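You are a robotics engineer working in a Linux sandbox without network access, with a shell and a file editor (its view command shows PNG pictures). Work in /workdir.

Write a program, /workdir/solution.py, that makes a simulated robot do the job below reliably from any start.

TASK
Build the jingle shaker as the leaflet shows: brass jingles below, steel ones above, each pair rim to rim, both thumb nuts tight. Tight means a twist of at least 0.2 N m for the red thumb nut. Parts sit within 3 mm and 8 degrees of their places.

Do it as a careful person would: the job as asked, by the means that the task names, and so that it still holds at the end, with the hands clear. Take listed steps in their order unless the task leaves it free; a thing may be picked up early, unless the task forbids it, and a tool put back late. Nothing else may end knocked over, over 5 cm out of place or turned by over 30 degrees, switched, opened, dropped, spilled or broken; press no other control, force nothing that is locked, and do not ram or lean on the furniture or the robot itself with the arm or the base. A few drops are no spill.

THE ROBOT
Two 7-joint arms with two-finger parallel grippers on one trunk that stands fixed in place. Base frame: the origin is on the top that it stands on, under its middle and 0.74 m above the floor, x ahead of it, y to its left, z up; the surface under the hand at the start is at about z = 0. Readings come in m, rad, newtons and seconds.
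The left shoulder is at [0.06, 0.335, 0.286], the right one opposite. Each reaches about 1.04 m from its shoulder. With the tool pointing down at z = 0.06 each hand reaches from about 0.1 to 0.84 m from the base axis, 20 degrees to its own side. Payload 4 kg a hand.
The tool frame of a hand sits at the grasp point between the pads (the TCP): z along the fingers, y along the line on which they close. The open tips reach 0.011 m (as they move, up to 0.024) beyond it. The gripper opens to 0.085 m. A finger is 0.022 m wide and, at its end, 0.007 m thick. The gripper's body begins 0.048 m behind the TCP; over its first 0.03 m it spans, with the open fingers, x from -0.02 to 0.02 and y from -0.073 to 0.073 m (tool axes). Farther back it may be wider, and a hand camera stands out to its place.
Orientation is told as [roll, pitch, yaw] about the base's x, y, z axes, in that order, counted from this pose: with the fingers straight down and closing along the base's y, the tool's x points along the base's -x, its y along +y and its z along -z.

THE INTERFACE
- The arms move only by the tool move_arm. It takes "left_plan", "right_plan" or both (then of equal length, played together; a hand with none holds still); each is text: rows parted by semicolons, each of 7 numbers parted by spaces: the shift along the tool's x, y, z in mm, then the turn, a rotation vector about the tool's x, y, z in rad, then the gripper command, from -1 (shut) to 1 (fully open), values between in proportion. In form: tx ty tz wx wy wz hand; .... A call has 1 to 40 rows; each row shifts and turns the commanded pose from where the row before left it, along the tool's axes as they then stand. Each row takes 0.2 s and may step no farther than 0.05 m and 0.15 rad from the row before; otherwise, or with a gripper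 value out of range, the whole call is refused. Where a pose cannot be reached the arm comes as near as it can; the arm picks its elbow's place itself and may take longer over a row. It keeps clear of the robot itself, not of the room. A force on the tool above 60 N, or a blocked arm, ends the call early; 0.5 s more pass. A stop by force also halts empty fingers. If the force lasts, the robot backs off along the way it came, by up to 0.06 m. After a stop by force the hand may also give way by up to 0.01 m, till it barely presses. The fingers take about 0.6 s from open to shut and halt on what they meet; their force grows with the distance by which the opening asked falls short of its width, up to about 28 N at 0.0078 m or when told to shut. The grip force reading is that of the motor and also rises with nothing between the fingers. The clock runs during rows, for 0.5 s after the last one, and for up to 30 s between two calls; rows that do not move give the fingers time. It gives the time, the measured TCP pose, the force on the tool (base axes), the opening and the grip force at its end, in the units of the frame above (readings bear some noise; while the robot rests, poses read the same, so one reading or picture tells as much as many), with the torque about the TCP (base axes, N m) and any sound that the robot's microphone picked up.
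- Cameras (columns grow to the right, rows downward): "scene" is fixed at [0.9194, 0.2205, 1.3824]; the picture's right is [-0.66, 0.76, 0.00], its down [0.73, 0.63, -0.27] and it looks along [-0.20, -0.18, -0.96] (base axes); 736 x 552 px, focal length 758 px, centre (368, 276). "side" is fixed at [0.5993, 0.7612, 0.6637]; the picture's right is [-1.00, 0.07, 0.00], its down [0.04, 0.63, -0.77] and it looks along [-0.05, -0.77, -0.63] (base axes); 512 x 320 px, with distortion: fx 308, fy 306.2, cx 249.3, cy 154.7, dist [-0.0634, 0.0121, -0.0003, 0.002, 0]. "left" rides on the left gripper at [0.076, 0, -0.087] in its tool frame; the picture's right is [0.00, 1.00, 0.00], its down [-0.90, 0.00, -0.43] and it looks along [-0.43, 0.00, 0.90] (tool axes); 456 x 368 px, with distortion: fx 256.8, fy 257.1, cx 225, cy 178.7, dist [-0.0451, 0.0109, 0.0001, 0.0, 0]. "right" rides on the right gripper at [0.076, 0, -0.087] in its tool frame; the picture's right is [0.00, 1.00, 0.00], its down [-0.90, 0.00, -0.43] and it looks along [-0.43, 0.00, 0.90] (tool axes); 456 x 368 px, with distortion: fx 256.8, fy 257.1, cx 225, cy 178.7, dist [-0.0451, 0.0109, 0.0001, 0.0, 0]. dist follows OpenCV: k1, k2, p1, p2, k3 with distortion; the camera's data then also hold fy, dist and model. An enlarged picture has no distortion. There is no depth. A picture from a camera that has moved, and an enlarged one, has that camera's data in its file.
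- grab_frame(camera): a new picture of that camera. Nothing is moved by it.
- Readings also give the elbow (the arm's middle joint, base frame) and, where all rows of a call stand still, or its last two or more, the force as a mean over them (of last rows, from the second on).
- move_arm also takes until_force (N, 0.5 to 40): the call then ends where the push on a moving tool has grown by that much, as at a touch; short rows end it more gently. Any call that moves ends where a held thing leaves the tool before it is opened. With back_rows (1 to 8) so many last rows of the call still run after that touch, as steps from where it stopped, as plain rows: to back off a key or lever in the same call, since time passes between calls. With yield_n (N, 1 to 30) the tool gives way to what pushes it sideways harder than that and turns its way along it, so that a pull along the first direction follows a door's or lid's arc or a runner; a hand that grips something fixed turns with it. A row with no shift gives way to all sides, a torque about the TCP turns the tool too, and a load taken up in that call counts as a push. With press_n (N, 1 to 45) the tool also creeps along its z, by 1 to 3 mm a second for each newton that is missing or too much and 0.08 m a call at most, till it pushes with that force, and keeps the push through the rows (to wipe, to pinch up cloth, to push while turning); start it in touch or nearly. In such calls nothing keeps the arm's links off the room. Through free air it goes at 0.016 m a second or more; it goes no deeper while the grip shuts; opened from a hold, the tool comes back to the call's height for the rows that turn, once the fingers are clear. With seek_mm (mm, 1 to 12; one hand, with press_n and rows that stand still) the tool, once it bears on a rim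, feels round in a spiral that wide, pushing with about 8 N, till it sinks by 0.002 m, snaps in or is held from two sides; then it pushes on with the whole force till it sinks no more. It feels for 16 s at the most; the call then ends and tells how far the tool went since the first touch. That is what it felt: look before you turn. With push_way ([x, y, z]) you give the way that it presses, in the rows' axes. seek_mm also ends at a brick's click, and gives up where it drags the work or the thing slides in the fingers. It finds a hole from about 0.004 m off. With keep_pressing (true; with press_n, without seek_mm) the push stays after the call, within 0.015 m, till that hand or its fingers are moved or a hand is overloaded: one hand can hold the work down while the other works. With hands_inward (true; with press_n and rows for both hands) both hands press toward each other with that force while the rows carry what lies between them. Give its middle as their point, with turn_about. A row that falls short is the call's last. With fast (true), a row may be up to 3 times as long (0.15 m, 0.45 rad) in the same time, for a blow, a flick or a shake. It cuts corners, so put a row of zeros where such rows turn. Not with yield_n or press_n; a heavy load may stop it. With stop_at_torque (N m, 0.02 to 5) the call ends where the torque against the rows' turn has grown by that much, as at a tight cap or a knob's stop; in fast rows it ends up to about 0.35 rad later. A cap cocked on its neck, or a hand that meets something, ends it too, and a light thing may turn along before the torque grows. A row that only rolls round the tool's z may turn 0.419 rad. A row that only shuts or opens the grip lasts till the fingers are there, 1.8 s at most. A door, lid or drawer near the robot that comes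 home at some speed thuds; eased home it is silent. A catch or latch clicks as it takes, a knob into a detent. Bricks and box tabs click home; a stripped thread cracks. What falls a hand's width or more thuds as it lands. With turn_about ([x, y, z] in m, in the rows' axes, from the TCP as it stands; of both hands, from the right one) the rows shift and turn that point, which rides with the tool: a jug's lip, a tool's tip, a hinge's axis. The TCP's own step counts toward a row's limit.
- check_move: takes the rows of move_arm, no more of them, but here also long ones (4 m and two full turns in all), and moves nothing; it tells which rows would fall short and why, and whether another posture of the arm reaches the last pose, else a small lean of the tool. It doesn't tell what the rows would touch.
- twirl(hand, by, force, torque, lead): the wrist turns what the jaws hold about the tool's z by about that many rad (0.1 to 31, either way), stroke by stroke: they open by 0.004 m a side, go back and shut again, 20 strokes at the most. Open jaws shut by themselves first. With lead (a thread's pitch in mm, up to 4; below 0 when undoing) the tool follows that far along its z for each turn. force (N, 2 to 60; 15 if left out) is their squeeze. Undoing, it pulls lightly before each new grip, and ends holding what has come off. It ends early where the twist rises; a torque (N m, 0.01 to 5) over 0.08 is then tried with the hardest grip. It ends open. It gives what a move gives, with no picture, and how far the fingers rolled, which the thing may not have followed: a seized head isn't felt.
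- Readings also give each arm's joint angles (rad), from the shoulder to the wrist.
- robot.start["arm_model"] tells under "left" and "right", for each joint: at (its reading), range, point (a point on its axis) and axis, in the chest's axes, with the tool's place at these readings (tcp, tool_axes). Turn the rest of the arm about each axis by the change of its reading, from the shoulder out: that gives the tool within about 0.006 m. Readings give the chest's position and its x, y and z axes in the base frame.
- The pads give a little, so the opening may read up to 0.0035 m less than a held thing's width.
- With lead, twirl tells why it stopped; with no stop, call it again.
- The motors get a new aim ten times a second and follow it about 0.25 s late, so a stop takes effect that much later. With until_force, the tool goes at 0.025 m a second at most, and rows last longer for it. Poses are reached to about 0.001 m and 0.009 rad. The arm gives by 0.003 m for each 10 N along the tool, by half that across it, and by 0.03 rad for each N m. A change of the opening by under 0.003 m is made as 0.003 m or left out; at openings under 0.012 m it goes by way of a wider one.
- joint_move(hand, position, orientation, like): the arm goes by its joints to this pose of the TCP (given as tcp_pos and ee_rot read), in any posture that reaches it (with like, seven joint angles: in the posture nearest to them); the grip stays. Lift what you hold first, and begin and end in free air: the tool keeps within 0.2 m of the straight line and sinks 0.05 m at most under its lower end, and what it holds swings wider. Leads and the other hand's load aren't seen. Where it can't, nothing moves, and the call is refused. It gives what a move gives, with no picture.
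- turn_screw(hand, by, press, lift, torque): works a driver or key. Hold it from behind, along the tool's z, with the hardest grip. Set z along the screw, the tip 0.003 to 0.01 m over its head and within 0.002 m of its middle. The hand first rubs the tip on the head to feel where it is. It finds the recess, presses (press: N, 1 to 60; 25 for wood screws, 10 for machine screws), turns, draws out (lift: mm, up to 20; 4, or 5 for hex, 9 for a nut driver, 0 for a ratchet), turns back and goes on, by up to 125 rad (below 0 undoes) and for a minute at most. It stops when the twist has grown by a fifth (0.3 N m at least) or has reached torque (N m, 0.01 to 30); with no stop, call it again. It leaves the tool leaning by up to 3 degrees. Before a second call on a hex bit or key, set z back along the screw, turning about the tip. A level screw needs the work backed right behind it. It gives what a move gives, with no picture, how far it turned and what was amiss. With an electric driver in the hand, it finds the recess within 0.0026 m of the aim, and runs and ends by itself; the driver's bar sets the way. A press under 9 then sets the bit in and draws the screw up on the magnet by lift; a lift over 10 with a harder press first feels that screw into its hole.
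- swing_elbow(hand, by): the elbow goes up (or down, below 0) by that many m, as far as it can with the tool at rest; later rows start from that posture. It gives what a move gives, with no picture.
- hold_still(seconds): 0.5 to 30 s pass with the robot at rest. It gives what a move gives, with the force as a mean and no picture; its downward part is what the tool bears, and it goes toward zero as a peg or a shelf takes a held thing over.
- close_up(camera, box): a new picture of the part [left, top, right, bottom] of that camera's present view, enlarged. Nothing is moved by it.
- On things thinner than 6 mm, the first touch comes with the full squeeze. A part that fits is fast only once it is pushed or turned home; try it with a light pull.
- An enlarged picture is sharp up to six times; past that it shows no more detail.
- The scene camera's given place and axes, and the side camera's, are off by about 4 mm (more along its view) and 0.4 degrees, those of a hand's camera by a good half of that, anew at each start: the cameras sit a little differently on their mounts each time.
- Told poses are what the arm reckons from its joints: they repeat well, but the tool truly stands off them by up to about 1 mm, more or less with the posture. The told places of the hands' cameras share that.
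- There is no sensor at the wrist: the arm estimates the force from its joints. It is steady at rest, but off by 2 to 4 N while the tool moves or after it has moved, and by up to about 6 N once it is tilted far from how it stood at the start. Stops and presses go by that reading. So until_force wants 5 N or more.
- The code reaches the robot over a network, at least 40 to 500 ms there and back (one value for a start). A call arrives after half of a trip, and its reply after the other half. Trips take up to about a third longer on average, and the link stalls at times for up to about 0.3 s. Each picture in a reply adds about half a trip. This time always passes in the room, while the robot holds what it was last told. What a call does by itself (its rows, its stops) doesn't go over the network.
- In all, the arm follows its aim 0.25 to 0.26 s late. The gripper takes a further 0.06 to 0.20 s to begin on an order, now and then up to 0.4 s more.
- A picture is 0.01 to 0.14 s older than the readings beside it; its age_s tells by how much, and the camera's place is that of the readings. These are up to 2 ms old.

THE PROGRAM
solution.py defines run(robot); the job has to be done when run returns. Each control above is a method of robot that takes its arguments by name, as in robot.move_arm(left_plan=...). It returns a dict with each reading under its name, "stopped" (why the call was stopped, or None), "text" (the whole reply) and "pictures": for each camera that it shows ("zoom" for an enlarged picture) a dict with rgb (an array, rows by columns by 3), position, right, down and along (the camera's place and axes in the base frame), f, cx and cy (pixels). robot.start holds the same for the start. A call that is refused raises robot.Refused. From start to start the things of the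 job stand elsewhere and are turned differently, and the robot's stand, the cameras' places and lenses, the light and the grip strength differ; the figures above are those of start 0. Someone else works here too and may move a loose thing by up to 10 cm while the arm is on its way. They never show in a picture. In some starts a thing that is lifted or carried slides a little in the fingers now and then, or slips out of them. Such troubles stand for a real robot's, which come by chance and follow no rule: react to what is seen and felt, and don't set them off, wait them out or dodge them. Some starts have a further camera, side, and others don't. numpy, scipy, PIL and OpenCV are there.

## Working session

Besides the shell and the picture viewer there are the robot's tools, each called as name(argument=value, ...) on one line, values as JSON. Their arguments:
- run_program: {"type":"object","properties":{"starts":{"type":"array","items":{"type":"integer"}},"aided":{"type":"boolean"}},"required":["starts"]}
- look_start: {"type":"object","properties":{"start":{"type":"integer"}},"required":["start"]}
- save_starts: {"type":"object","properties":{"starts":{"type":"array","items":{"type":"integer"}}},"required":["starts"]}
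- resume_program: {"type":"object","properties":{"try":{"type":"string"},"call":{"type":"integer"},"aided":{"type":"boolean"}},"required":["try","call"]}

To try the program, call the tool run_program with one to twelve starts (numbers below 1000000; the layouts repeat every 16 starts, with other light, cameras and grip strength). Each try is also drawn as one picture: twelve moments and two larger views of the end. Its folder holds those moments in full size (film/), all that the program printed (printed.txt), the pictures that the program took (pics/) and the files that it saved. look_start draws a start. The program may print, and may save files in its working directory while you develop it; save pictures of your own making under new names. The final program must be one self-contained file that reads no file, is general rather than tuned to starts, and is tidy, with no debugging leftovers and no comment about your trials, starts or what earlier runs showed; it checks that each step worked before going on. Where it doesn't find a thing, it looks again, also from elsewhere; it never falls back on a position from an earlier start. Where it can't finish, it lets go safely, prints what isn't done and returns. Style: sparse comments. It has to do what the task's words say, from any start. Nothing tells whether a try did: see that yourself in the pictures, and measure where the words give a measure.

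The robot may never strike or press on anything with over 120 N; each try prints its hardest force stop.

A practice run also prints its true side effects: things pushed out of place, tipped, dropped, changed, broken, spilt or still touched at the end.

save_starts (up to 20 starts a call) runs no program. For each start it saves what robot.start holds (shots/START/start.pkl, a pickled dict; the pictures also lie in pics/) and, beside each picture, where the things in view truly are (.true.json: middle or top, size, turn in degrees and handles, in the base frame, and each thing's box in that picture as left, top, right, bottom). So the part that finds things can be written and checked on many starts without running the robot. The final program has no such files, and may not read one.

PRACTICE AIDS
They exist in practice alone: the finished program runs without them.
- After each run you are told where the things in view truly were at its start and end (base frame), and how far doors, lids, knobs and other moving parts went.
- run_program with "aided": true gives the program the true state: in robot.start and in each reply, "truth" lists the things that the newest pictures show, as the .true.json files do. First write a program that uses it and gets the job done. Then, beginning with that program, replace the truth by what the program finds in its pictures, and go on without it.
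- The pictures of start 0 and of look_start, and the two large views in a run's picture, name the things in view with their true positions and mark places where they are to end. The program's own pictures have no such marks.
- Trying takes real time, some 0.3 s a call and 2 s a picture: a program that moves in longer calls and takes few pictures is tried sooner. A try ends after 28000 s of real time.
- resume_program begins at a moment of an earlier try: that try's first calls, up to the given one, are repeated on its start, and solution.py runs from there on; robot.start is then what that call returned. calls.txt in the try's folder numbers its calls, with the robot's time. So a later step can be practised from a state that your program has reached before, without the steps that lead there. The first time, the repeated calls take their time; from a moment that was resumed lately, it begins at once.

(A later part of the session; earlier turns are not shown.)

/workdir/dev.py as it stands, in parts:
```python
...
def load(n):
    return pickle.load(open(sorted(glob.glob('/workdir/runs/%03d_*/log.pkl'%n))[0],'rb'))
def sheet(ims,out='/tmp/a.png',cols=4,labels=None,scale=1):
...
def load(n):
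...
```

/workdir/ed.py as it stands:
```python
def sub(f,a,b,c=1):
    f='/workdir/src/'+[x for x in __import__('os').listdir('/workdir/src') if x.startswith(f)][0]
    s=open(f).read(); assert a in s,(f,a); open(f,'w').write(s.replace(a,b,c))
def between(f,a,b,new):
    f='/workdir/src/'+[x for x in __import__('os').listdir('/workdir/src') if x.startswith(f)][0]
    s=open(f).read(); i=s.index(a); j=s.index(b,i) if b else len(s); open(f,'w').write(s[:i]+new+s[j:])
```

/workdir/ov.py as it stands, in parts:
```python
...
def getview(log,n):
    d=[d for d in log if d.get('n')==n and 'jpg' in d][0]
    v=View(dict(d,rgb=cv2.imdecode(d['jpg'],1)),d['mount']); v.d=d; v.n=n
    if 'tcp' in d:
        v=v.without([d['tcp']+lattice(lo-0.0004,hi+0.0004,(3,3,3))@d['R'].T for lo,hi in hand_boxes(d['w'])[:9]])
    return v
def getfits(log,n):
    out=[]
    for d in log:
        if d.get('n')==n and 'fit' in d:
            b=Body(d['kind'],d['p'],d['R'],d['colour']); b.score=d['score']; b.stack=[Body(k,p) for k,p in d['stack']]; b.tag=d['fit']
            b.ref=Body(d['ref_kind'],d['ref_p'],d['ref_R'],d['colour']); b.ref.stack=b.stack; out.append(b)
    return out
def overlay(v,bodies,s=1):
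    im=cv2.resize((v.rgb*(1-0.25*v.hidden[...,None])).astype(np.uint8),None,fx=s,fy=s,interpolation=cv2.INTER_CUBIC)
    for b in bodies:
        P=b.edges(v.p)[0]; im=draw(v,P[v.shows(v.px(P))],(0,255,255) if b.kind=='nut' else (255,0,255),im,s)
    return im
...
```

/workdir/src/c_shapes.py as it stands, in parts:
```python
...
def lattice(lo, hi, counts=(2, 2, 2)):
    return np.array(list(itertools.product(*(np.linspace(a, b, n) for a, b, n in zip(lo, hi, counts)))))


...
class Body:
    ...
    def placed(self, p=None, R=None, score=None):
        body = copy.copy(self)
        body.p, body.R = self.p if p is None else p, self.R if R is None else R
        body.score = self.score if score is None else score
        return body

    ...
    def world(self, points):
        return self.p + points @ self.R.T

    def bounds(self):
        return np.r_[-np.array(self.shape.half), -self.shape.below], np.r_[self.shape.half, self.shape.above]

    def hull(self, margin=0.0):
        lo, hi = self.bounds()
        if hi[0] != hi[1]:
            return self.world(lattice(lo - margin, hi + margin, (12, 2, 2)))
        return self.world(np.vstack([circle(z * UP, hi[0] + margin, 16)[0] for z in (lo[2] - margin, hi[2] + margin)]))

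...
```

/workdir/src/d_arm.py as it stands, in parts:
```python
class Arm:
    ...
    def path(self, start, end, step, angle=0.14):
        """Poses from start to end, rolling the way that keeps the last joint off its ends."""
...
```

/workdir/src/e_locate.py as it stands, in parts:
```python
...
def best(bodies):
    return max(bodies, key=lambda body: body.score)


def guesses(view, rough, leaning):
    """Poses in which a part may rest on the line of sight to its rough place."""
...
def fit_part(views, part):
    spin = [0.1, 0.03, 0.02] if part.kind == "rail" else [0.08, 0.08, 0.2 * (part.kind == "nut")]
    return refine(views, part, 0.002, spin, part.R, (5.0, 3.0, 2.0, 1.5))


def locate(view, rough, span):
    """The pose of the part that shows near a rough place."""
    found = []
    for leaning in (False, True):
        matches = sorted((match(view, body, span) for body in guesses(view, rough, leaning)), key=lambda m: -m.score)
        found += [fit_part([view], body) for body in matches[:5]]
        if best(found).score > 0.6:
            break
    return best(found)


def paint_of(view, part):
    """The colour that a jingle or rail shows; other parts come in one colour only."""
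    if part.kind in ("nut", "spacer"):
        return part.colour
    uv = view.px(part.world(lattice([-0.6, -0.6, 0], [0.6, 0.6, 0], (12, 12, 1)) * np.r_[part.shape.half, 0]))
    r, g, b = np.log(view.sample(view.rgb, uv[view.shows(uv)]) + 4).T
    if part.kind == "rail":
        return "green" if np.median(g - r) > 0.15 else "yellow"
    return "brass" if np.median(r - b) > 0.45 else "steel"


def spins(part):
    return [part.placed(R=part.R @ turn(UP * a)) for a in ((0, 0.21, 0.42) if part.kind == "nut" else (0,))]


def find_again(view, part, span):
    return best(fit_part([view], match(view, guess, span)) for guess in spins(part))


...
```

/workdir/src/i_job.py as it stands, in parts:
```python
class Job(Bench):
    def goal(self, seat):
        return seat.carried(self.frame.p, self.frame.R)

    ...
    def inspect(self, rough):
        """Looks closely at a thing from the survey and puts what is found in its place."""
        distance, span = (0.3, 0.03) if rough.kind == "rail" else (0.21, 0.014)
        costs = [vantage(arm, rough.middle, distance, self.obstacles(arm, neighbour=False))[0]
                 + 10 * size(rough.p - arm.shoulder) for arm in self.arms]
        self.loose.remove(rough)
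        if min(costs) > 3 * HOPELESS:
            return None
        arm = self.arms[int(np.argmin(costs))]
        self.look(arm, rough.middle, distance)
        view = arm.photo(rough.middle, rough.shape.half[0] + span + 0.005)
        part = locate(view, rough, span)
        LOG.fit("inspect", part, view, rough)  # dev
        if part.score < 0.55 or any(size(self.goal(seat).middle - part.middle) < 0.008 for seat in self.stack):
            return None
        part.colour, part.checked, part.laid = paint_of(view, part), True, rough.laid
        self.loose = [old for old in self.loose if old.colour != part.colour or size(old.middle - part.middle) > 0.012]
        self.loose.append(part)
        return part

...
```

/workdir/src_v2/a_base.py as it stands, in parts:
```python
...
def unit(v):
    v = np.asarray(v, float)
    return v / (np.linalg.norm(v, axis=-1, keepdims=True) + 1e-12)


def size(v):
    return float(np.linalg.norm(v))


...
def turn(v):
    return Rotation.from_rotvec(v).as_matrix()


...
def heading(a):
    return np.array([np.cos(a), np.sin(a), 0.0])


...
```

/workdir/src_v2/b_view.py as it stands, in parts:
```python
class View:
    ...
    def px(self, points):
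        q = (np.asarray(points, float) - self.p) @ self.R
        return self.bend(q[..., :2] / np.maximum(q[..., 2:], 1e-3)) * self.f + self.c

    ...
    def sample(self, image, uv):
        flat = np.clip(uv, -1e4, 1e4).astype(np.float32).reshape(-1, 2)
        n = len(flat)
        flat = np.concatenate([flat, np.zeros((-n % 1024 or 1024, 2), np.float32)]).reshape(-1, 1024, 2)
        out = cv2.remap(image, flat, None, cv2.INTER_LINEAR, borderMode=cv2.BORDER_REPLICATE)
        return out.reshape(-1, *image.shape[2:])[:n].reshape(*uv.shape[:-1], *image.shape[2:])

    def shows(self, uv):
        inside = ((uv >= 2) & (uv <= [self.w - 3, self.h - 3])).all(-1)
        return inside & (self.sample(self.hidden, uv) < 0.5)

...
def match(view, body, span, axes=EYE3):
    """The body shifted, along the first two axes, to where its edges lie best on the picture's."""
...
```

```bash
cd /workdir && for r in 009 010 011 012 013 014; do echo == $r; grep -E "^(TRY|RESULT|PINCH|VAR|RES|---|\*\*\*|trial|OK|FAIL)" runs/${r}_start0/printed.txt | cut -c1-140 | head -40; done; tail -45 runs/013_start0/solution.py | cut -c1-220
```

```text
== 009
== 010
== 011
== 012
== 013
== 014
            self.stack.append(seat.placed(seat.p.copy()))
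        for nuts in (self.stack[-2:], self.stack[:-3:-1]):
            LOG.say("=== TIGHTEN t", LOG.t)  # dev
            self.persist(self.tighten, *nuts)
        for arm in self.arms:
            self.park(arm)


def post_top(seat):
    return PIN_TOP if seat.kind in ("cup", "dome") else BOLT_TOP


def run(robot):
    job = Job(robot)
    try:
        job.build()
        print("The shaker is built and both nuts are tight.")
    except Setback as trouble:
        print("Not done:", trouble)


import pickle, time as _time
np.set_printoptions(suppress=True, linewidth=220, precision=4)
class _Log:
    def __init__(s): s.n=0; s.f=None; s.calls=0; s.t=0
    def move(s,a,reply,miss,twist):
        s.t=reply['t']; s.calls+=1
        extra={k:v for k,v in reply.items() if not(k.startswith(('left','right','chest','stopped','stops so')) or k in('t','text','truth','pictures'))}
        print('   ',a.name[0],reply['t'],a.p,'e',np.round(miss*1000,1),np.round(twist*1000).astype(int),'F',a.force,'Tz',a.torque[2],'w',a.width,a.squeeze,'q',np.round(a.joints,1),'ey %.2f'%a.elbow[1],(a.stopped or '')[:
    def say(s,*a): print(*[np.round(x,4) if isinstance(x,(float,np.floating,np.ndarray)) else x for x in a])
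    def pic(s,**d):
        if s.f is None: s.f=open('log.pkl','wb')
        pickle.dump(d,s.f); s.f.flush(); print('  pic',s.n,d.get('tag','')); s.n+=1
LOG=_Log()
def _view(s,arm,view):
    s.v=view; view.n=s.n
    d=dict(position=view.told_p,right=view.told_R[:,0],down=view.told_R[:,1],along=view.told_R[:,2],f=view.f[0],fy=view.f[1],cx=view.c[0]+.5,cy=view.c[1]+.5,dist=view.dist,jpg=cv2.imencode('.jpg',view.rgb.astype(np.uint8
    if arm: d.update(hand=arm.name,tcp=arm.p,R=arm.R,w=arm.width)
    if s.f is None: s.f=open('log.pkl','wb')
    pickle.dump(d,s.f); s.f.flush(); s.n+=1
def _fit(s,tag,b,view,ref):
    print('  FIT',tag,'#%s'%(view.n if view else '-'),b.kind,b.colour,'score %.2f'%b.score,np.round(b.p*1000,1),'d',np.round((b.middle-ref.middle)*1000,1),'tilt %.1f'%np.degrees(b.tilt),'yaw %.2f'%np.degrees(bearing(b.R[
    if view:
        pickle.dump(dict(fit=tag,n=view.n,kind=b.kind,colour=b.colour,p=b.p,R=b.R,score=b.score,ref_p=ref.p,ref_R=ref.R,ref_kind=ref.kind,stack=[(x.kind,x.p) for x in b.stack]),s.f); s.f.flush()
_Log.view=_view; _Log.fit=_fit
```

```bash
cd /workdir && for r in 006 007 008 009 010 011 012; do echo == $r $(wc -l < runs/${r}_start0/printed.txt); grep -v -E "^ *[lr] (t )?[0-9]|pic |FIT|travel" runs/${r}_start0/printed.txt | cut -c1-120 | head -14; done
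```

```text
== 006 139
== jingle 0 0
== jingle 0 1
== jingle 0 2
== jingle 1 0
== jingle 1 1
== jingle 1 2
== 007 57
== spacer
== spacer
== rail
== 008 155
t: 83.0
left_tcp_pos: [0.4302, 0.0613, 0.052]
left_ee_rot: [-0.791, -0.403, 2.478]
left_contact_force: [-0.1, 1.7, -0.7]
left_mean force: [-0.08, 1.49, -0.62]
left_wrist_torque: [-0.33, -0.03, -0.1]
left_width: 0.0
left_grip_force: 22.2
left_joint angles: [1.084, 1.073, 0.12, 1.34, 0.529, 1.386, -0.44]
left_elbow: [0.2381, 0.0051, 0.4861]
right_tcp_pos: [0.4494, -0.3002, 0.1999]
right_ee_rot: [0.002, 0.0, 0.002]
right_contact_force: [1.5, -0.5, 0.8]
right_mean force: [1.45, -0.47, 0.82]
== 009 46
t: 243.3
left_tcp_pos: [0.4112, 0.0379, 0.1196]
left_ee_rot: [-0.002, 0.009, 0.983]
left_contact_force: [-1.1, 1.2, 2.0]
left_mean force: [-1.07, 1.21, 1.88]
left_wrist_torque: [-0.17, -0.18, -0.13]
left_width: 0.0395
left_grip_force: 0.0
left_joint angles: [0.318, 0.641, -0.565, 1.735, 0.415, 0.883, 1.101]
left_elbow: [0.298, 0.2592, 0.6249]
right_tcp_pos: [0.4503, -0.3, 0.2]
right_ee_rot: [0.002, 0.0, 0.002]
right_contact_force: [1.6, 0.6, -0.1]
right_mean force: [1.57, 0.53, -0.16]
== 010 70
try 0.002
try 0.0008
try 0.0
try -0.001
try -0.002
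try 0.002
== 011 49
try 0 -0.003
try 0 -0.006
try 0 -0.01
try 0.25 -0.002
try 0.25 -0.006
try 0.6 -0.003
try 0.6 -0.008
== 012 124
the left arm did not get where it was sent
; short by 0.043 m and 0.0 rad)
right_tcp_pos: [0.436, -0.1456, 0.3144]
right_ee_rot: [0.002, 0.002, 0.002]
right_contact_force: [0.0, 0.0, -0.1]
right_wrist_torque: [0.01, 0.01, 0.0]
right_width: 0.0851
right_grip_force: 0.1
right_joint angles: [-0.024, 0.34, -0.67, 1.501, 0.211, 1.375, 2.485]
right_elbow: [0.1959, -0.3401, 0.684]
left joints allow a turn about the tool's z of: [2.793, -3.316]
chest position: [0.0, -0.0001, 0.2859]
chest axes: [[1.0, 0.0, 0.0], [0.0, 1.0, 0.0], [0.0, 0.0, 1.0]] dict_keys(['stopped', 'text', 't', 'left_tcp_pos', 'left
try 0 -0.002 [0.0435]
```

```bash
cd /workdir && grep -E "^try|^[lr] t" runs/012_start0/printed.txt | sed -E 's/ T \[[^]]*\]//; s/ q \[.*//; s/err \[[^]]*\] \[[^]]*\]//' | cut -c1-120 | tail -95 | awk '/^try/{print; next} {print $2,$3,$(NF-7),$(NF-6),$(NF-3),$(NF-1),$NF}' | cut -c1-80
```

```text
try 0 -0.002 [0.0435]
try 0 -0.004 [0.0435]
try 0 -0.003 [0.044, 0.041]
try 0.2 -0.002 [0.0435]
try 0.2 -0.005 [0.0435]
try 0.5 -0.003 [0.0435]
try 0.5 -0.006 [0.042]
try -0.4 -0.004 [0.043]
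```

```bash
cd /workdir && cat ov.py dev.py sol.py s.py | cut -c1-220; python ov.py 20.3 "[197,200,209,212,249,113,199,243]" 4 1.0
```

```text
# usage: python ov.py RUN "[n,...]" [cols] [scale] [raw]
import sys; sys.path.insert(0,'/workdir')
from sol import *
def getview(log,n):
    d=[d for d in log if d.get('n')==n and 'jpg' in d][0]
    v=View(dict(d,rgb=cv2.imdecode(d['jpg'],1)),d['mount']); v.d=d; v.n=n
    if 'tcp' in d:
        v=v.without([d['tcp']+lattice(lo-0.0004,hi+0.0004,(3,3,3))@d['R'].T for lo,hi in hand_boxes(d['w'])[:9]])
    return v
def getfits(log,n):
    out=[]
    for d in log:
        if d.get('n')==n and 'fit' in d:
            b=Body(d['kind'],d['p'],d['R'],d['colour']); b.score=d['score']; b.stack=[Body(k,p) for k,p in d['stack']]; b.tag=d['fit']
            b.ref=Body(d['ref_kind'],d['ref_p'],d['ref_R'],d['colour']); b.ref.stack=b.stack; out.append(b)
    return out
def overlay(v,bodies,s=1):
    im=cv2.resize((v.rgb*(1-0.25*v.hidden[...,None])).astype(np.uint8),None,fx=s,fy=s,interpolation=cv2.INTER_CUBIC)
    for b in bodies:
        P=b.edges(v.p)[0]; im=draw(v,P[v.shows(v.px(P))],(0,255,255) if b.kind=='nut' else (255,0,255),im,s)
    return im
if __name__=='__main__':
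    log=load(sys.argv[1]); ims=[];lab=[]
    for n in eval(sys.argv[2]):
        v=getview(log,n); f=getfits(log,n)
        ims.append(overlay(v,[] if 'raw' in sys.argv else f,456/v.w)); lab.append('#%d '%n+' '.join('%s %.2f'%(b.tag,b.score) for b in f))
    sheet(ims,cols=int(sys.argv[3]) if len(sys.argv)>3 else 4,labels=lab,scale=float(sys.argv[4]) if len(sys.argv)>4 else 1)
import pickle, glob, numpy as np, cv2
from PIL import Image
def load(n):
    return pickle.load(open(sorted(glob.glob('/workdir/runs/%03d_*/log.pkl'%n))[0],'rb'))
def sheet(ims,out='/tmp/a.png',cols=4,labels=None,scale=1):
    ims=[cv2.resize(np.ascontiguousarray(i),None,fx=scale,fy=scale,interpolation=cv2.INTER_AREA if scale<1 else cv2.INTER_CUBIC) for i in ims]
    h=max(i.shape[0] for i in ims); w=max(i.shape[1] for i in ims)
    rows=-(-len(ims)//cols); M=np.zeros((rows*h,cols*w,3),np.uint8)
    for k,i in enumerate(ims):
        if i.ndim==2: i=np.dstack([i]*3)
        i=np.ascontiguousarray(i.astype(np.uint8))
        if labels is not None: cv2.putText(i,str(labels[k]),(3,14),0,0.45,(255,0,255),1)
        M[k//cols*h:k//cols*h+i.shape[0],k%cols*w:k%cols*w+i.shape[1]]=i
    Image.fromarray(M).save(out)
def draw(view,P,col=(255,0,255),im=None,s=1):
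    if im is None:
        im=cv2.resize(view.rgb.astype(np.uint8),None,fx=s,fy=s,interpolation=cv2.INTER_CUBIC)
    for u,v in (view.px(P)+0.5)*s-0.5:
        if 0<=u<im.shape[1]-1 and 0<=v<im.shape[0]-1: im[int(round(v)):int(round(v))+1+(s>1.5),int(round(u)):int(round(u))+1+(s>1.5)]=col
    return im
def load(n):
    f=open(rundir(n)+'/log.pkl','rb'); out=[]
    while True:
        try: d=pickle.load(f)
        except Exception: break
        if isinstance(d,list): return d
        out.append(d)
    return out

def rundir(n):
    a=str(n).split('.')
    return sorted(glob.glob('/workdir/runs/%03d_start%s'%(int(a[0]),a[1] if len(a)>1 else '*')))[0]
import glob,pickle
exec('\n\n\n'.join(open(f).read() for f in sorted(glob.glob('/workdir/src/[a-z]_*.py'))))
from dev import load,sheet,draw
FIX={k:np.array(v)/1e3 for k,v in dict(left=[0.13,-2.43,-0.98,0.37,-3.13,4.28],right=[3.1,0.34,1.03,3.06,-0.56,2.0]).items()}
import sys,time,json; sys.path.insert(0,'/workdir')
from sol import *
class R:
    class Refused(Exception): pass
ims=[]; out={}
LOG.say=lambda *a:None
for s in range(16):
    r=R(); r.start=pickle.load(open('shots/%d/start.pkl'%s,'rb'))
    J=Job(r)
    v=View(r.start['pictures']['scene']).without([c for a in J.arms for c in a.outline()])
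    ch=Chart(v); J.table|=ndimage.binary_dilation(ch.table(),iterations=4)
    J.bare=ch.maps['table']*ch.seen>0.5
    J.frame=ch.frame(J.table); ls,J.leaflet=ch.leaflet(J.frame.p)
    J.list_parts([ch])
    out[s]=dict(frame=(J.frame.p,J.frame.R),leaflet=J.leaflet,loose=[(b.kind,b.colour,b.p,b.R,b.score) for b in J.loose],rests=J.rests,bare=J.bare,table=J.table)
    print(s,'frame %.2f'%J.frame.score,J.frame.p[:2],round(np.degrees(bearing(J.frame.R[:,0]))),'leaf %.2f'%ls,' | '.join(c+' '+' '.join('%d'%(100*b.score) for b in J.loose if b.colour==c) for c in COLOUR_KINDS))
    im=(v.rgb*(1-0.4*v.hidden[...,None])).astype(np.uint8)
    COL=dict(red=(255,0,0),yellow=(255,128,0),green=(0,255,0),black=(0,0,255),steel=(0,255,255),brass=(255,0,255))
    for cl,c in [(b.hull(0.003),COL[b.colour]) for b in J.loose if b.score>0.5]+[(J.frame.hull(),(255,255,255)),(J.leaflet,(255,0,0))]:
        cv2.polylines(im,[cv2.convexHull(v.px(cl).astype(np.int32))],True,c,1)
    ims.append(im)
pickle.dump(out,open('/workdir/layouts.pkl','wb'))
sheet(ims,cols=4,scale=0.66,labels=range(16))
```

View /tmp/a.png

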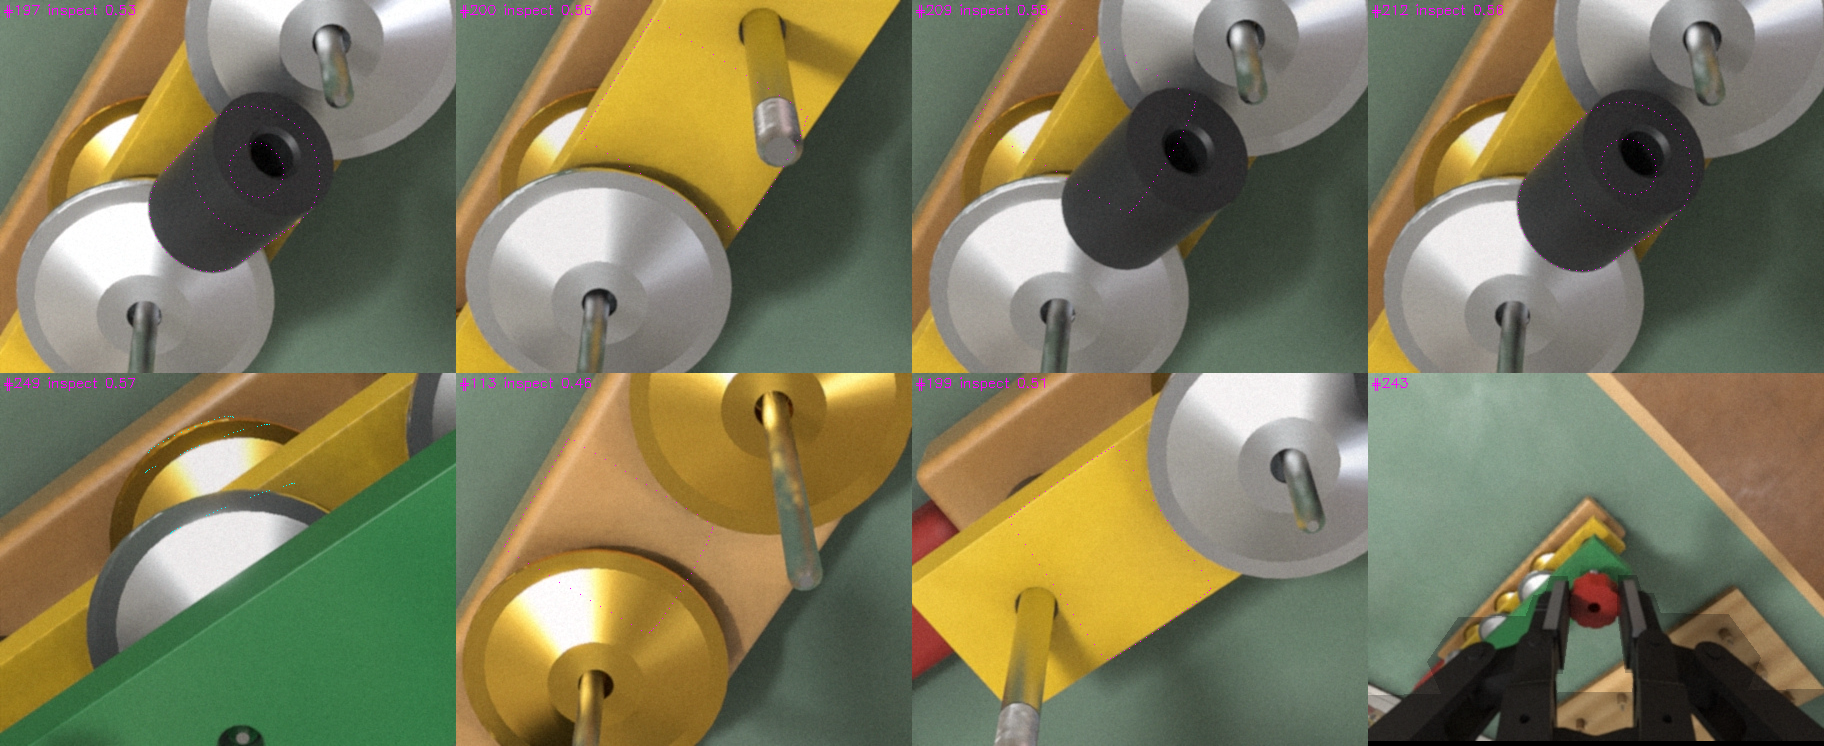

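```bash
cd /workdir && cat > /tmp/col.py <<'E'
import sys; sys.path.insert(0,'/workdir')
from ov import *
for d in sorted(glob.glob('runs/01[57]_*')+glob.glob('runs/020*')):
    name='%d.%s'%(int(d[5:8]),d.split('start')[1]); log=load(name); out={'nut':[],'spacer':[]}
    for e in log:
        if e.get('fit')=='inspect' and e['kind'] in out:
            v=getview(log,e['n']); part=getfits(log,e['n'])[0]
            lo,hi=part.bounds()
            uv=v.px(part.world(lattice(0.8*lo+0.2*hi,0.2*lo+0.8*hi,(6,6,4))))
            c=np.log(v.sample(v.rgb,uv)+4); r,g,b=c.T
            if part.kind=='nut': out['nut'].append('%.2f:[%.2f %.2f]'%(part.score,np.percentile(r-g,25),np.median(g-b)))
            else: out['spacer'].append('%.2f:[%.2f %d/%d]'%(part.score,np.percentile(np.ptp(c,axis=1),75),np.exp(np.percentile(g,75)),np.median(v.rgb[...,1])))
    print(name,'NUT',*out['nut'],'SP',*out['spacer'])
E
python /tmp/col.py
```

```text
15.26 NUT 0.76:[0.64 0.06] 0.79:[0.37 0.01] SP 0.95:[0.11 74/87] 0.88:[0.11 67/82] 0.94:[0.35 72/111] 0.88:[0.36 51/99] 0.92:[0.15 82/99]
15.3 NUT 0.80:[0.85 0.10] 0.73:[0.84 0.09] SP 0.94:[0.11 97/155] 0.91:[0.11 98/151] 0.90:[0.46 66/187] 0.90:[0.37 80/182]
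15.6 NUT 0.80:[0.76 0.03] 0.57:[0.97 0.09] 0.75:[0.98 0.10] SP 0.90:[0.18 87/138] 0.94:[0.18 101/152] 0.31:[0.25 134/139] 0.93:[0.34 88/161] 0.93:[0.29 97/171]
17.0 NUT 0.77:[0.73 0.12] 0.78:[1.04 0.22] SP 0.92:[0.14 97/158] 0.89:[0.40 70/158] 0.88:[0.37 80/176] 0.93:[0.06 99/145] 0.92:[0.06 103/152] 0.85:[0.13 69/129]
17.1 NUT 0.71:[0.95 0.07] 0.80:[0.83 0.04] 0.74:[0.78 0.01] SP 0.89:[0.19 81/135] 0.91:[0.25 81/147] 0.87:[0.15 74/126] 0.90:[0.16 85/125] 0.93:[0.17 72/115] 0.82:[0.19 58/113] 0.89:[0.17 79/118] 0.94:[0.17 70/113] 0.80:[0.17 57/111]
17.11 NUT 0.76:[0.84 0.10] 0.80:[0.88 0.12] 0.80:[0.94 0.14] SP 0.95:[0.06 110/169] 0.88:[0.02 93/136] 0.87:[0.05 74/139] 0.95:[0.09 101/154] 0.89:[0.41 90/177] 0.89:[0.17 79/141]
17.12 NUT 0.77:[0.72 -0.04] 0.53:[-0.27 0.04] 0.47:[-0.27 0.04] 0.49:[-0.27 0.04] 0.53:[-0.27 0.04] 0.50:[-0.27 0.05] 0.53:[-0.28 0.04] 0.47:[-0.27 0.04] 0.48:[-0.27 0.04] 0.49:[-0.27 0.04] 0.53:[-0.27 0.04] 0.51:[-0.28 0.04] 0.51:[-0.27 0.04] 0.51:[-0.27 0.04] 0.51:[-0.27 0.04] 0.50:[-0.27 0.04] 0.51:[-0.27 0.04] 0.49:[-0.27 0.04] 0.51:[-0.27 0.04] 0.50:[-0.27 0.04] 0.50:[-0.27 0.04] 0.49:[-0.27 0.04] SP 0.92:[0.24 79/128] 0.93:[0.23 83/133] 0.97:[0.23 94/132] 0.89:[0.25 49/150]
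17.2 NUT 0.73:[0.69 0.04] 0.45:[-0.20 0.11] 0.47:[-0.20 0.11] 0.48:[-0.20 0.10] 0.49:[-0.20 0.11] 0.45:[-0.20 0.11] 0.46:[-0.20 0.10] 0.47:[-0.20 0.10] 0.48:[-0.20 0.11] 0.47:[-0.20 0.11] 0.46:[-0.20 0.10] 0.48:[-0.20 0.11] 0.45:[-0.20 0.11] 0.47:[-0.20 0.11] 0.48:[-0.20 0.11] 0.45:[-0.20 0.11] 0.46:[-0.20 0.11] 0.45:[-0.20 0.10] 0.46:[-0.20 0.10] 0.47:[-0.20 0.11] 0.46:[-0.20 0.10] 0.47:[-0.20 0.11] SP 0.92:[0.16 114/175] 0.95:[0.12 128/187] 0.84:[0.36 75/217] 0.90:[0.10 127/181] 0.91:[0.07 76/144] 0.94:[0.14 121/169]
17.4 NUT 0.81:[0.74 0.03] 0.81:[0.75 0.03] 0.76:[0.82 0.05] 0.77:[0.82 0.05] SP 0.94:[0.15 101/159] 0.95:[0.13 108/160] 0.32:[0.21 146/148] 0.93:[0.11 106/169] 0.35:[0.86 143/162] 0.93:[0.09 99/145] 0.93:[0.10 124/169] 0.43:[0.19 78/124] 0.94:[0.09 76/133] 0.96:[0.10 97/149] 0.88:[0.14 82/150]
17.5 NUT 0.80:[0.77 0.06] 0.80:[0.79 0.06] SP 0.90:[0.13 109/180] 0.90:[0.12 111/181] 0.87:[0.38 69/206] 0.88:[0.34 77/217]
17.8 NUT 0.79:[0.80 0.06] 0.79:[0.76 0.03] SP 0.86:[0.11 90/130] 0.95:[0.11 91/141] 0.92:[0.16 86/131] 0.95:[0.16 94/141] 0.88:[0.34 57/159] 0.87:[0.31 69/155]
20.3 NUT 0.98:[0.84 0.11] 0.89:[1.05 0.15] 0.57:[0.01 0.15] 0.95:[0.85 0.09] SP 0.93:[0.12 90/143] 0.46:[1.14 150/116] 0.42:[0.80 152/118] 0.81:[0.28 61/106] 0.95:[0.12 110/170] 0.89:[0.47 58/181] 0.53:[0.04 62/121] 0.46:[1.42 154/119] 0.51:[1.40 192/131] 0.56:[1.41 183/127] 0.54:[0.05 62/122] 0.40:[1.42 184/132] 0.52:[1.39 199/135] 0.58:[1.41 183/126] 0.58:[1.37 138/113] 0.56:[0.05 55/110] 0.90:[0.35 70/180]
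```

```bash
cd /workdir && python - <<'E'
from ed import *
between('e_','def locate(','def spins(','''def locate(view, rough, span):
    """The pose of the part that shows near a rough place."""
    found = [rough.placed(score=0.0)]
    for leaning in (False, True):
        matches = sorted((match(view, body, span) for body in guesses(view, rough, leaning)), key=lambda m: -m.score)
        found += [fit_part([view], body) for body in [m for m in matches if paint_of(view, m)][:6]]
        if best(found).score > 0.65:
            break
    return best(found)


def paint_of(view, part):
    """The colour that a part shows, or None if parts of its kind don't come in it."""
    lo, hi = part.bounds()
    uv = view.px(part.world(lattice(0.8 * lo + 0.2 * hi, 0.2 * lo + 0.8 * hi, (8, 8, 3))))
    if not view.shows(uv).any():
        return None
    r, g, b = np.log(view.sample(view.rgb, uv[view.shows(uv)]) + 4).T
    if part.kind == "nut":
        return "red" if np.mean((r - g > 0.25) & (g - b < 0.6 * (r - g))) > 0.6 else None
    if part.kind == "spacer":
        return "black" if np.mean((np.ptp([r, g, b], axis=0) < 0.65) & (g < np.log(155))) > 0.6 else None
    if part.kind == "rail":
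        return "green" if np.median(g - r) > 0.15 else "yellow"
    return "brass" if np.median(r - b) > 0.45 else "steel"


''')
sub('i_','''        if part.score < 0.55 or any(''','''        part.colour, part.checked, part.laid = paint_of(view, part), True, rough.laid
        if part.score < 0.55 or not part.colour or any(''')
sub('i_','''            return None
        part.colour, part.checked, part.laid = paint_of(view, part), True, rough.laid
''','''            return None
''')
sub('i_','''        if part.score < 0.55 or not part.colour or any(size(self.goal(seat).middle - part.middle) < 0.008 for seat in self.stack):
''','''        seated = any(size(self.goal(seat).middle - part.middle) < 0.008 for seat in self.stack)
        if part.score < 0.55 or not part.colour or seated:
''')
E
cat > /tmp/loc.py <<'E'
import sys,time; sys.path.insert(0,'/workdir')
from ov import *
ims=[];lab=[]
for name in sys.argv[1:]:
    log=load(name)
    for e in log:
        if e.get('fit')=='inspect' and (e['score']<0.7):
            v=getview(log,e['n']); part=getfits(log,e['n'])[0]; ref=part.ref
            low=ref.hull()[:,2].min()
            if min(abs(low-z) for z in (0.018,0.054,0.09))<1e-5 and name=='20.3': ref.perch=low
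            t=time.time(); b=locate(v,ref,0.03 if ref.kind=='rail' else 0.014)
            print(name,e['n'],part.kind,'%.2f'%part.score,'->',b.kind,'%.2f'%b.score,'tilt %.0f'%np.degrees(b.tilt),np.round(b.p*1000,1),paint_of(v,b),'%.1fs'%(time.time()-t))
E
python /tmp/loc.py 20.3 17.4 15.6; python /tmp/loc.py 17.12 | head -3;  python /tmp/loc.py 17.2 | head -3
```

```text
20.3 57 dome 0.21 -> dome 0.23 tilt 66 [395.6  56.4  20.2] brass 2.9s
20.3 84 cup 0.36 -> cup 0.36 tilt 66 [470.7 -55.5  39.7] brass 2.8s
20.3 113 spacer 0.46 -> spacer 0.00 tilt 0 [473.1 -62.9  44. ] None 1.2s
20.3 114 spacer 0.42 -> spacer 0.00 tilt 0 [528.4 -71.9  44. ] None 1.2s
20.3 162 dome 0.35 -> dome 0.36 tilt 65 [468.2 -49.5  20.1] brass 2.7s
20.3 197 spacer 0.53 -> spacer 0.52 tilt 44 [482.6 -64.5  77.1] black 1.3s
20.3 198 spacer 0.46 -> spacer 0.32 tilt 61 [529.9 -67.7  74.2] None 1.2s
20.3 199 spacer 0.51 -> spacer 0.28 tilt 73 [403.8 -70.8  74.2] black 1.3s
20.3 200 spacer 0.56 -> spacer 0.30 tilt 64 [560.9 -87.7  72.1] black 1.2s
20.3 203 spacer 0.54 -> spacer 0.53 tilt 45 [482.2 -64.5  76.4] black 1.3s
20.3 204 spacer 0.40 -> spacer 0.26 tilt 65 [528.4 -77.   81. ] black 1.2s
20.3 205 spacer 0.52 -> spacer 0.28 tilt 73 [402.2 -71.1  71.1] None 1.2s
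20.3 206 spacer 0.58 -> spacer 0.33 tilt 69 [561.6 -87.3  73.1] black 1.2s
20.3 209 spacer 0.58 -> spacer 0.49 tilt 46 [486.5 -64.8  79.8] black 1.3s
20.3 212 spacer 0.56 -> spacer 0.55 tilt 45 [482.9 -64.5  77.4] black 1.2s
20.3 249 nut 0.57 -> nut 0.00 tilt 0 [442.5 -62.5  27.5] None 4.8s
17.4 116 spacer 0.32 -> spacer 0.44 tilt 71 [363.7 178.9  19.2] black 1.3s
17.4 123 spacer 0.35 -> spacer 0.22 tilt 69 [377.  210.1  19.3] black 1.3s
17.4 130 spacer 0.43 -> spacer 0.43 tilt 87 [ 401.6 -135.8    9.9] black 1.3s
15.6 127 spacer 0.31 -> spacer 0.31 tilt 103 [385.5 -44.3  19.4] black 1.4s
15.6 152 nut 0.57 -> nut 0.91 tilt 45 [685.  112.   17.6] red 5.1s
17.12 145 nut 0.53 -> nut 0.92 tilt 45 [354.2 267.4  18.2] red 4.9s
17.12 147 nut 0.47 -> nut 0.94 tilt 45 [353.7 267.5  18.1] red 4.9s
17.12 157 nut 0.49 -> nut 0.92 tilt 45 [354.  267.7  18.1] red 4.8s
17.2 146 nut 0.45 -> nut 0.89 tilt 44 [355.4 255.9  17.7] red 4.2s
17.2 148 nut 0.47 -> nut 0.91 tilt 44 [355.4 256.   17.6] red 4.0s
17.2 158 nut 0.48 -> nut 0.89 tilt 44 [355.3 255.9  17.6] red 4.2s
```

```bash
cd /workdir && cat > /tmp/l2.py <<'E'
import sys,time; sys.path.insert(0,'/workdir')
from ov import *
log=load('20.3'); v=getview(log,197); ref=getfits(log,197)[0].ref; ref.perch=0.054
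ms=[]
for lean in (False,True):
    ms+=[match(v,b,0.014) for b in guesses(v,ref,lean)]
ms=[m for m in ms if paint_of(v,m)]; ms.sort(key=lambda m:-m.score)
fs=[fit_part([v],m) for m in ms[:40]]
for m,f in list(zip(ms,fs))[:25]: print('%.2f %.0f -> %.2f %.0f'%(m.score,np.degrees(m.tilt),f.score,np.degrees(f.tilt)),np.round(f.p*1000,1), '%.2f'%fit_part([v],f).score)
fs.sort(key=lambda m:-m.score)
sheet([overlay(v,[f],2) for f in fs[:2]],cols=2)
E
python /tmp/l2.py
```

```text
0.26 46 -> 0.52 44 [482.6 -64.5  77.1] 0.52
0.23 46 -> 0.41 47 [488.9 -63.6  86.7] 0.59
0.22 29 -> 0.46 27 [485.8 -64.2  81.6] 0.55
0.21 29 -> 0.47 25 [475.7 -60.7  78.6] 0.49
0.21 66 -> 0.42 64 [467.1 -71.1  73.7] 0.41
0.21 14 -> 0.41 15 [486.9 -63.9  82.6] 0.42
0.21 14 -> 0.46 14 [481.8 -59.3  90.8] 0.46
0.20 29 -> 0.41 29 [477.3 -59.2  89.2] 0.41
0.20 14 -> 0.38 17 [485.7 -64.3  80.9] 0.43
0.20 66 -> 0.39 66 [482.6 -48.4  73.2] 0.39
0.20 14 -> 0.38 13 [485.2 -64.6  79.6] 0.37
0.20 14 -> 0.41 13 [482.6 -59.   92.3] 0.39
0.19 29 -> 0.40 26 [481.9 -59.6  91.1] 0.42
0.19 29 -> 0.46 30 [488.6 -62.3  88.7] 0.47
0.19 90 -> 0.38 90 [475.1 -51.4  63.2] 0.37
0.19 14 -> 0.39 15 [477.  -60.4  81.5] 0.39
0.19 66 -> 0.38 67 [492.  -68.6  82.2] 0.38
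0.18 66 -> 0.40 65 [487.9 -47.2  83.2] 0.37
0.18 14 -> 0.44 18 [479.4 -59.5  89.9] 0.44
0.18 90 -> 0.41 93 [478.7 -46.9  63.6] 0.44
0.18 90 -> 0.37 92 [460.9 -63.2  62.9] 0.38
0.18 29 -> 0.48 28 [476.3 -58.4  82.1] 0.47
0.18 66 -> 0.47 58 [485.2 -66.5  73.5] 0.52
0.18 90 -> 0.39 89 [476.6 -69.6  72.6] 0.34
0.18 0 -> 0.41 2 [476.  -60.7  81.2] 0.42
```

View /tmp/a.png

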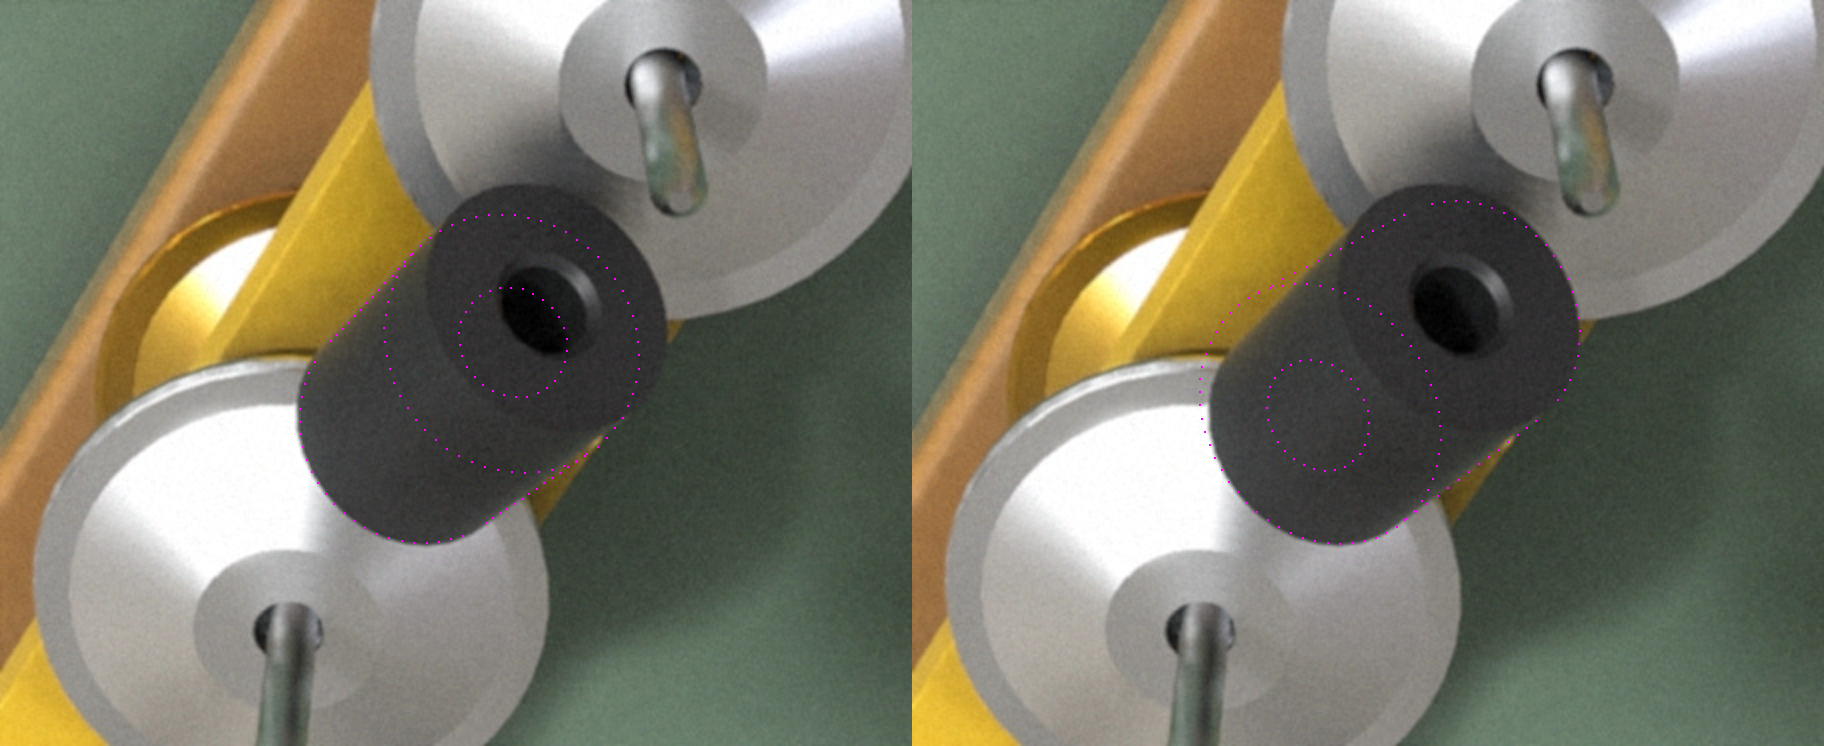

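```bash
cd /workdir && python - <<'E'
from ed import *
sub('e_','''        if best(found).score > 0.65:
            break
    return best(found)
''','''        if best(found).score > 0.7:
            return best(found)
    for step in (0.15, 0.15, 0.08):
        top = best(found)
        found += [find_again(view, top.placed(R=top.R @ turn(step * heading(a))), 0.004) for a in np.arange(6) * np.pi / 3]
    return best(found)
''')
E
python /tmp/loc.py 20.3 17.4 15.6 17.0 17.1 17.8
```

```text
20.3 57 dome 0.21 -> dome 0.25 tilt 57 [397.4  54.9  21.8] brass 2.3s
20.3 84 cup 0.36 -> cup 0.39 tilt 65 [469.6 -53.6  39.7] brass 2.5s
20.3 113 spacer 0.46 -> spacer 0.37 tilt 20 [465.9 -64.3  44.7] None 1.2s
20.3 114 spacer 0.42 -> spacer 0.40 tilt 24 [522.4 -72.1  45.9] None 1.2s
20.3 162 dome 0.35 -> dome 0.62 tilt 72 [469.8 -55.2  20. ] brass 2.4s
20.3 197 spacer 0.53 -> spacer 0.82 tilt 54 [485.8 -66.1  75.9] black 1.3s
20.3 198 spacer 0.46 -> spacer 0.46 tilt 65 [532.3 -63.5  79.1] None 1.2s
20.3 199 spacer 0.51 -> spacer 0.28 tilt 73 [403.8 -70.8  74.2] black 1.3s
20.3 200 spacer 0.56 -> spacer 0.39 tilt 65 [557.8 -87.5  70.2] black 1.2s
20.3 203 spacer 0.54 -> spacer 0.81 tilt 54 [485.8 -66.   76. ] black 1.3s
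20.3 204 spacer 0.40 -> spacer 0.34 tilt 64 [533.8 -71.5  81.5] None 1.1s
20.3 205 spacer 0.52 -> spacer 0.29 tilt 72 [401.4 -71.   69.5] None 1.2s
20.3 206 spacer 0.58 -> spacer 0.40 tilt 65 [559.3 -87.1  72.7] black 1.2s
20.3 209 spacer 0.58 -> spacer 0.82 tilt 54 [486.1 -65.9  76.3] black 1.3s
20.3 212 spacer 0.56 -> spacer 0.83 tilt 54 [485.7 -66.   75.9] black 1.3s
20.3 249 nut 0.57 -> nut 0.32 tilt 2 [443.  -63.5  26.9] None 4.1s
17.4 116 spacer 0.32 -> spacer 0.45 tilt 72 [363.8 178.9  19.3] black 1.2s
17.4 123 spacer 0.35 -> spacer 0.22 tilt 69 [377.  210.1  19.3] black 1.2s
17.4 130 spacer 0.43 -> spacer 0.45 tilt 87 [ 403.8 -135.4   14.7] black 1.3s
15.6 127 spacer 0.31 -> spacer 0.32 tilt 103 [384.6 -44.9  19.7] black 1.4s
15.6 152 nut 0.57 -> nut 0.91 tilt 45 [685.  112.   17.6] red 4.2s
```

```bash
cd /workdir && python - <<'E'
from ed import *
between('e_','def locate(','def paint_of(','''def locate(view, rough, span):
    """The pose of the part that shows near a rough place: likely tilts first, then others, then finer steps."""
    found = rough.placed(score=0.0)
    for leaning, step in ((False, 0.0), (True, 0.0), (True, 0.15), (True, 0.15), (True, 0.08)):
        if step:
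            matches = [match(view, found.placed(R=found.R @ turn(step * heading(a))), 0.004) for a in range(6)]
        else:
            matches = sorted((match(view, body, span) for body in guesses(view, rough, leaning)), key=lambda m: -m.score)
        fits = [fit_part([view], body) for body in [m for m in matches if paint_of(view, m)][:6]]
        found = best([found] + [fit for fit in fits if paint_of(view, fit)])
        if found.score > 0.7:
            break
    return found


''')
sub('e_','''    """The colour that a part shows, or None if parts of its kind don't come in it."""''','''    """The colour that a part shows, or None if it shows none that parts of its kind come in."""''')
sub('e_','''    return "brass" if np.median(r - b) > 0.45 else "steel"''','''    if abs(unit(view.p - part.p) @ part.R[:, 2]) < 0.3:
        return None
    return "brass" if np.median(r - b) > 0.45 else "steel"''')
sub('i_','if part.score < 0.55 or not part.colour or seated:','if part.score < 0.55 or seated:')
E
sed -i "s/e\['score'\]<0.7/e['score']<float(__import__('os').environ.get('T',0.7))/" /tmp/loc.py
python /tmp/loc.py 20.3 17.4 15.6; T=1 python /tmp/loc.py 15.26 17.11 | awk '{print $3,$4,$6,$7,$9,$(NF-1),$NF}' | column -c 200
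```

```text
20.3 57 dome 0.21 -> dome 0.24 tilt 37 [407.1  54.9  15.6] brass 2.9s
20.3 84 cup 0.36 -> dome 0.37 tilt 65 [486.4 -69.2  37.5] brass 2.7s
20.3 113 spacer 0.46 -> spacer 0.00 tilt 0 [473.1 -62.9  44. ] None 1.2s
20.3 114 spacer 0.42 -> spacer 0.00 tilt 0 [528.4 -71.9  44. ] None 1.2s
20.3 162 dome 0.35 -> dome 0.36 tilt 51 [465.9 -49.7  17.5] brass 2.7s
20.3 197 spacer 0.53 -> spacer 0.82 tilt 54 [485.8 -66.1  75.9] black 1.4s
20.3 198 spacer 0.46 -> spacer 0.40 tilt 70 [506.  -77.8  77.2] black 1.3s
20.3 199 spacer 0.51 -> spacer 0.28 tilt 73 [403.8 -70.8  74.2] black 1.4s
20.3 200 spacer 0.56 -> spacer 0.37 tilt 62 [558.8 -87.4  71.9] black 1.4s
20.3 203 spacer 0.54 -> spacer 0.81 tilt 54 [485.8 -66.   76. ] black 1.2s
20.3 204 spacer 0.40 -> spacer 0.31 tilt 76 [527.1 -77.6  79. ] black 1.2s
20.3 205 spacer 0.52 -> spacer 0.36 tilt 101 [419.5 -57.3  63.5] black 1.3s
20.3 206 spacer 0.58 -> spacer 0.40 tilt 65 [559.3 -87.1  72.8] black 1.3s
20.3 209 spacer 0.58 -> spacer 0.82 tilt 54 [486.1 -65.9  76.3] black 1.3s
20.3 212 spacer 0.56 -> spacer 0.82 tilt 54 [485.8 -66.   76. ] black 1.3s
20.3 249 nut 0.57 -> nut 0.00 tilt 0 [442.5 -62.5  27.5] None 4.8s
17.4 116 spacer 0.32 -> spacer 0.45 tilt 71 [364.2 180.8  20.5] black 1.3s
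17.4 123 spacer 0.35 -> spacer 0.22 tilt 69 [376.7 210.1  20. ] black 1.3s
17.4 130 spacer 0.43 -> spacer 0.44 tilt 86 [ 403.7 -135.5   14.4] black 1.4s
15.6 127 spacer 0.31 -> spacer 0.32 tilt 103 [384.6 -44.8  19.8] black 1.4s
15.6 152 nut 0.57 -> nut 0.91 tilt 45 [685.  112.   17.6] red 4.4sbash: column: command not found
```

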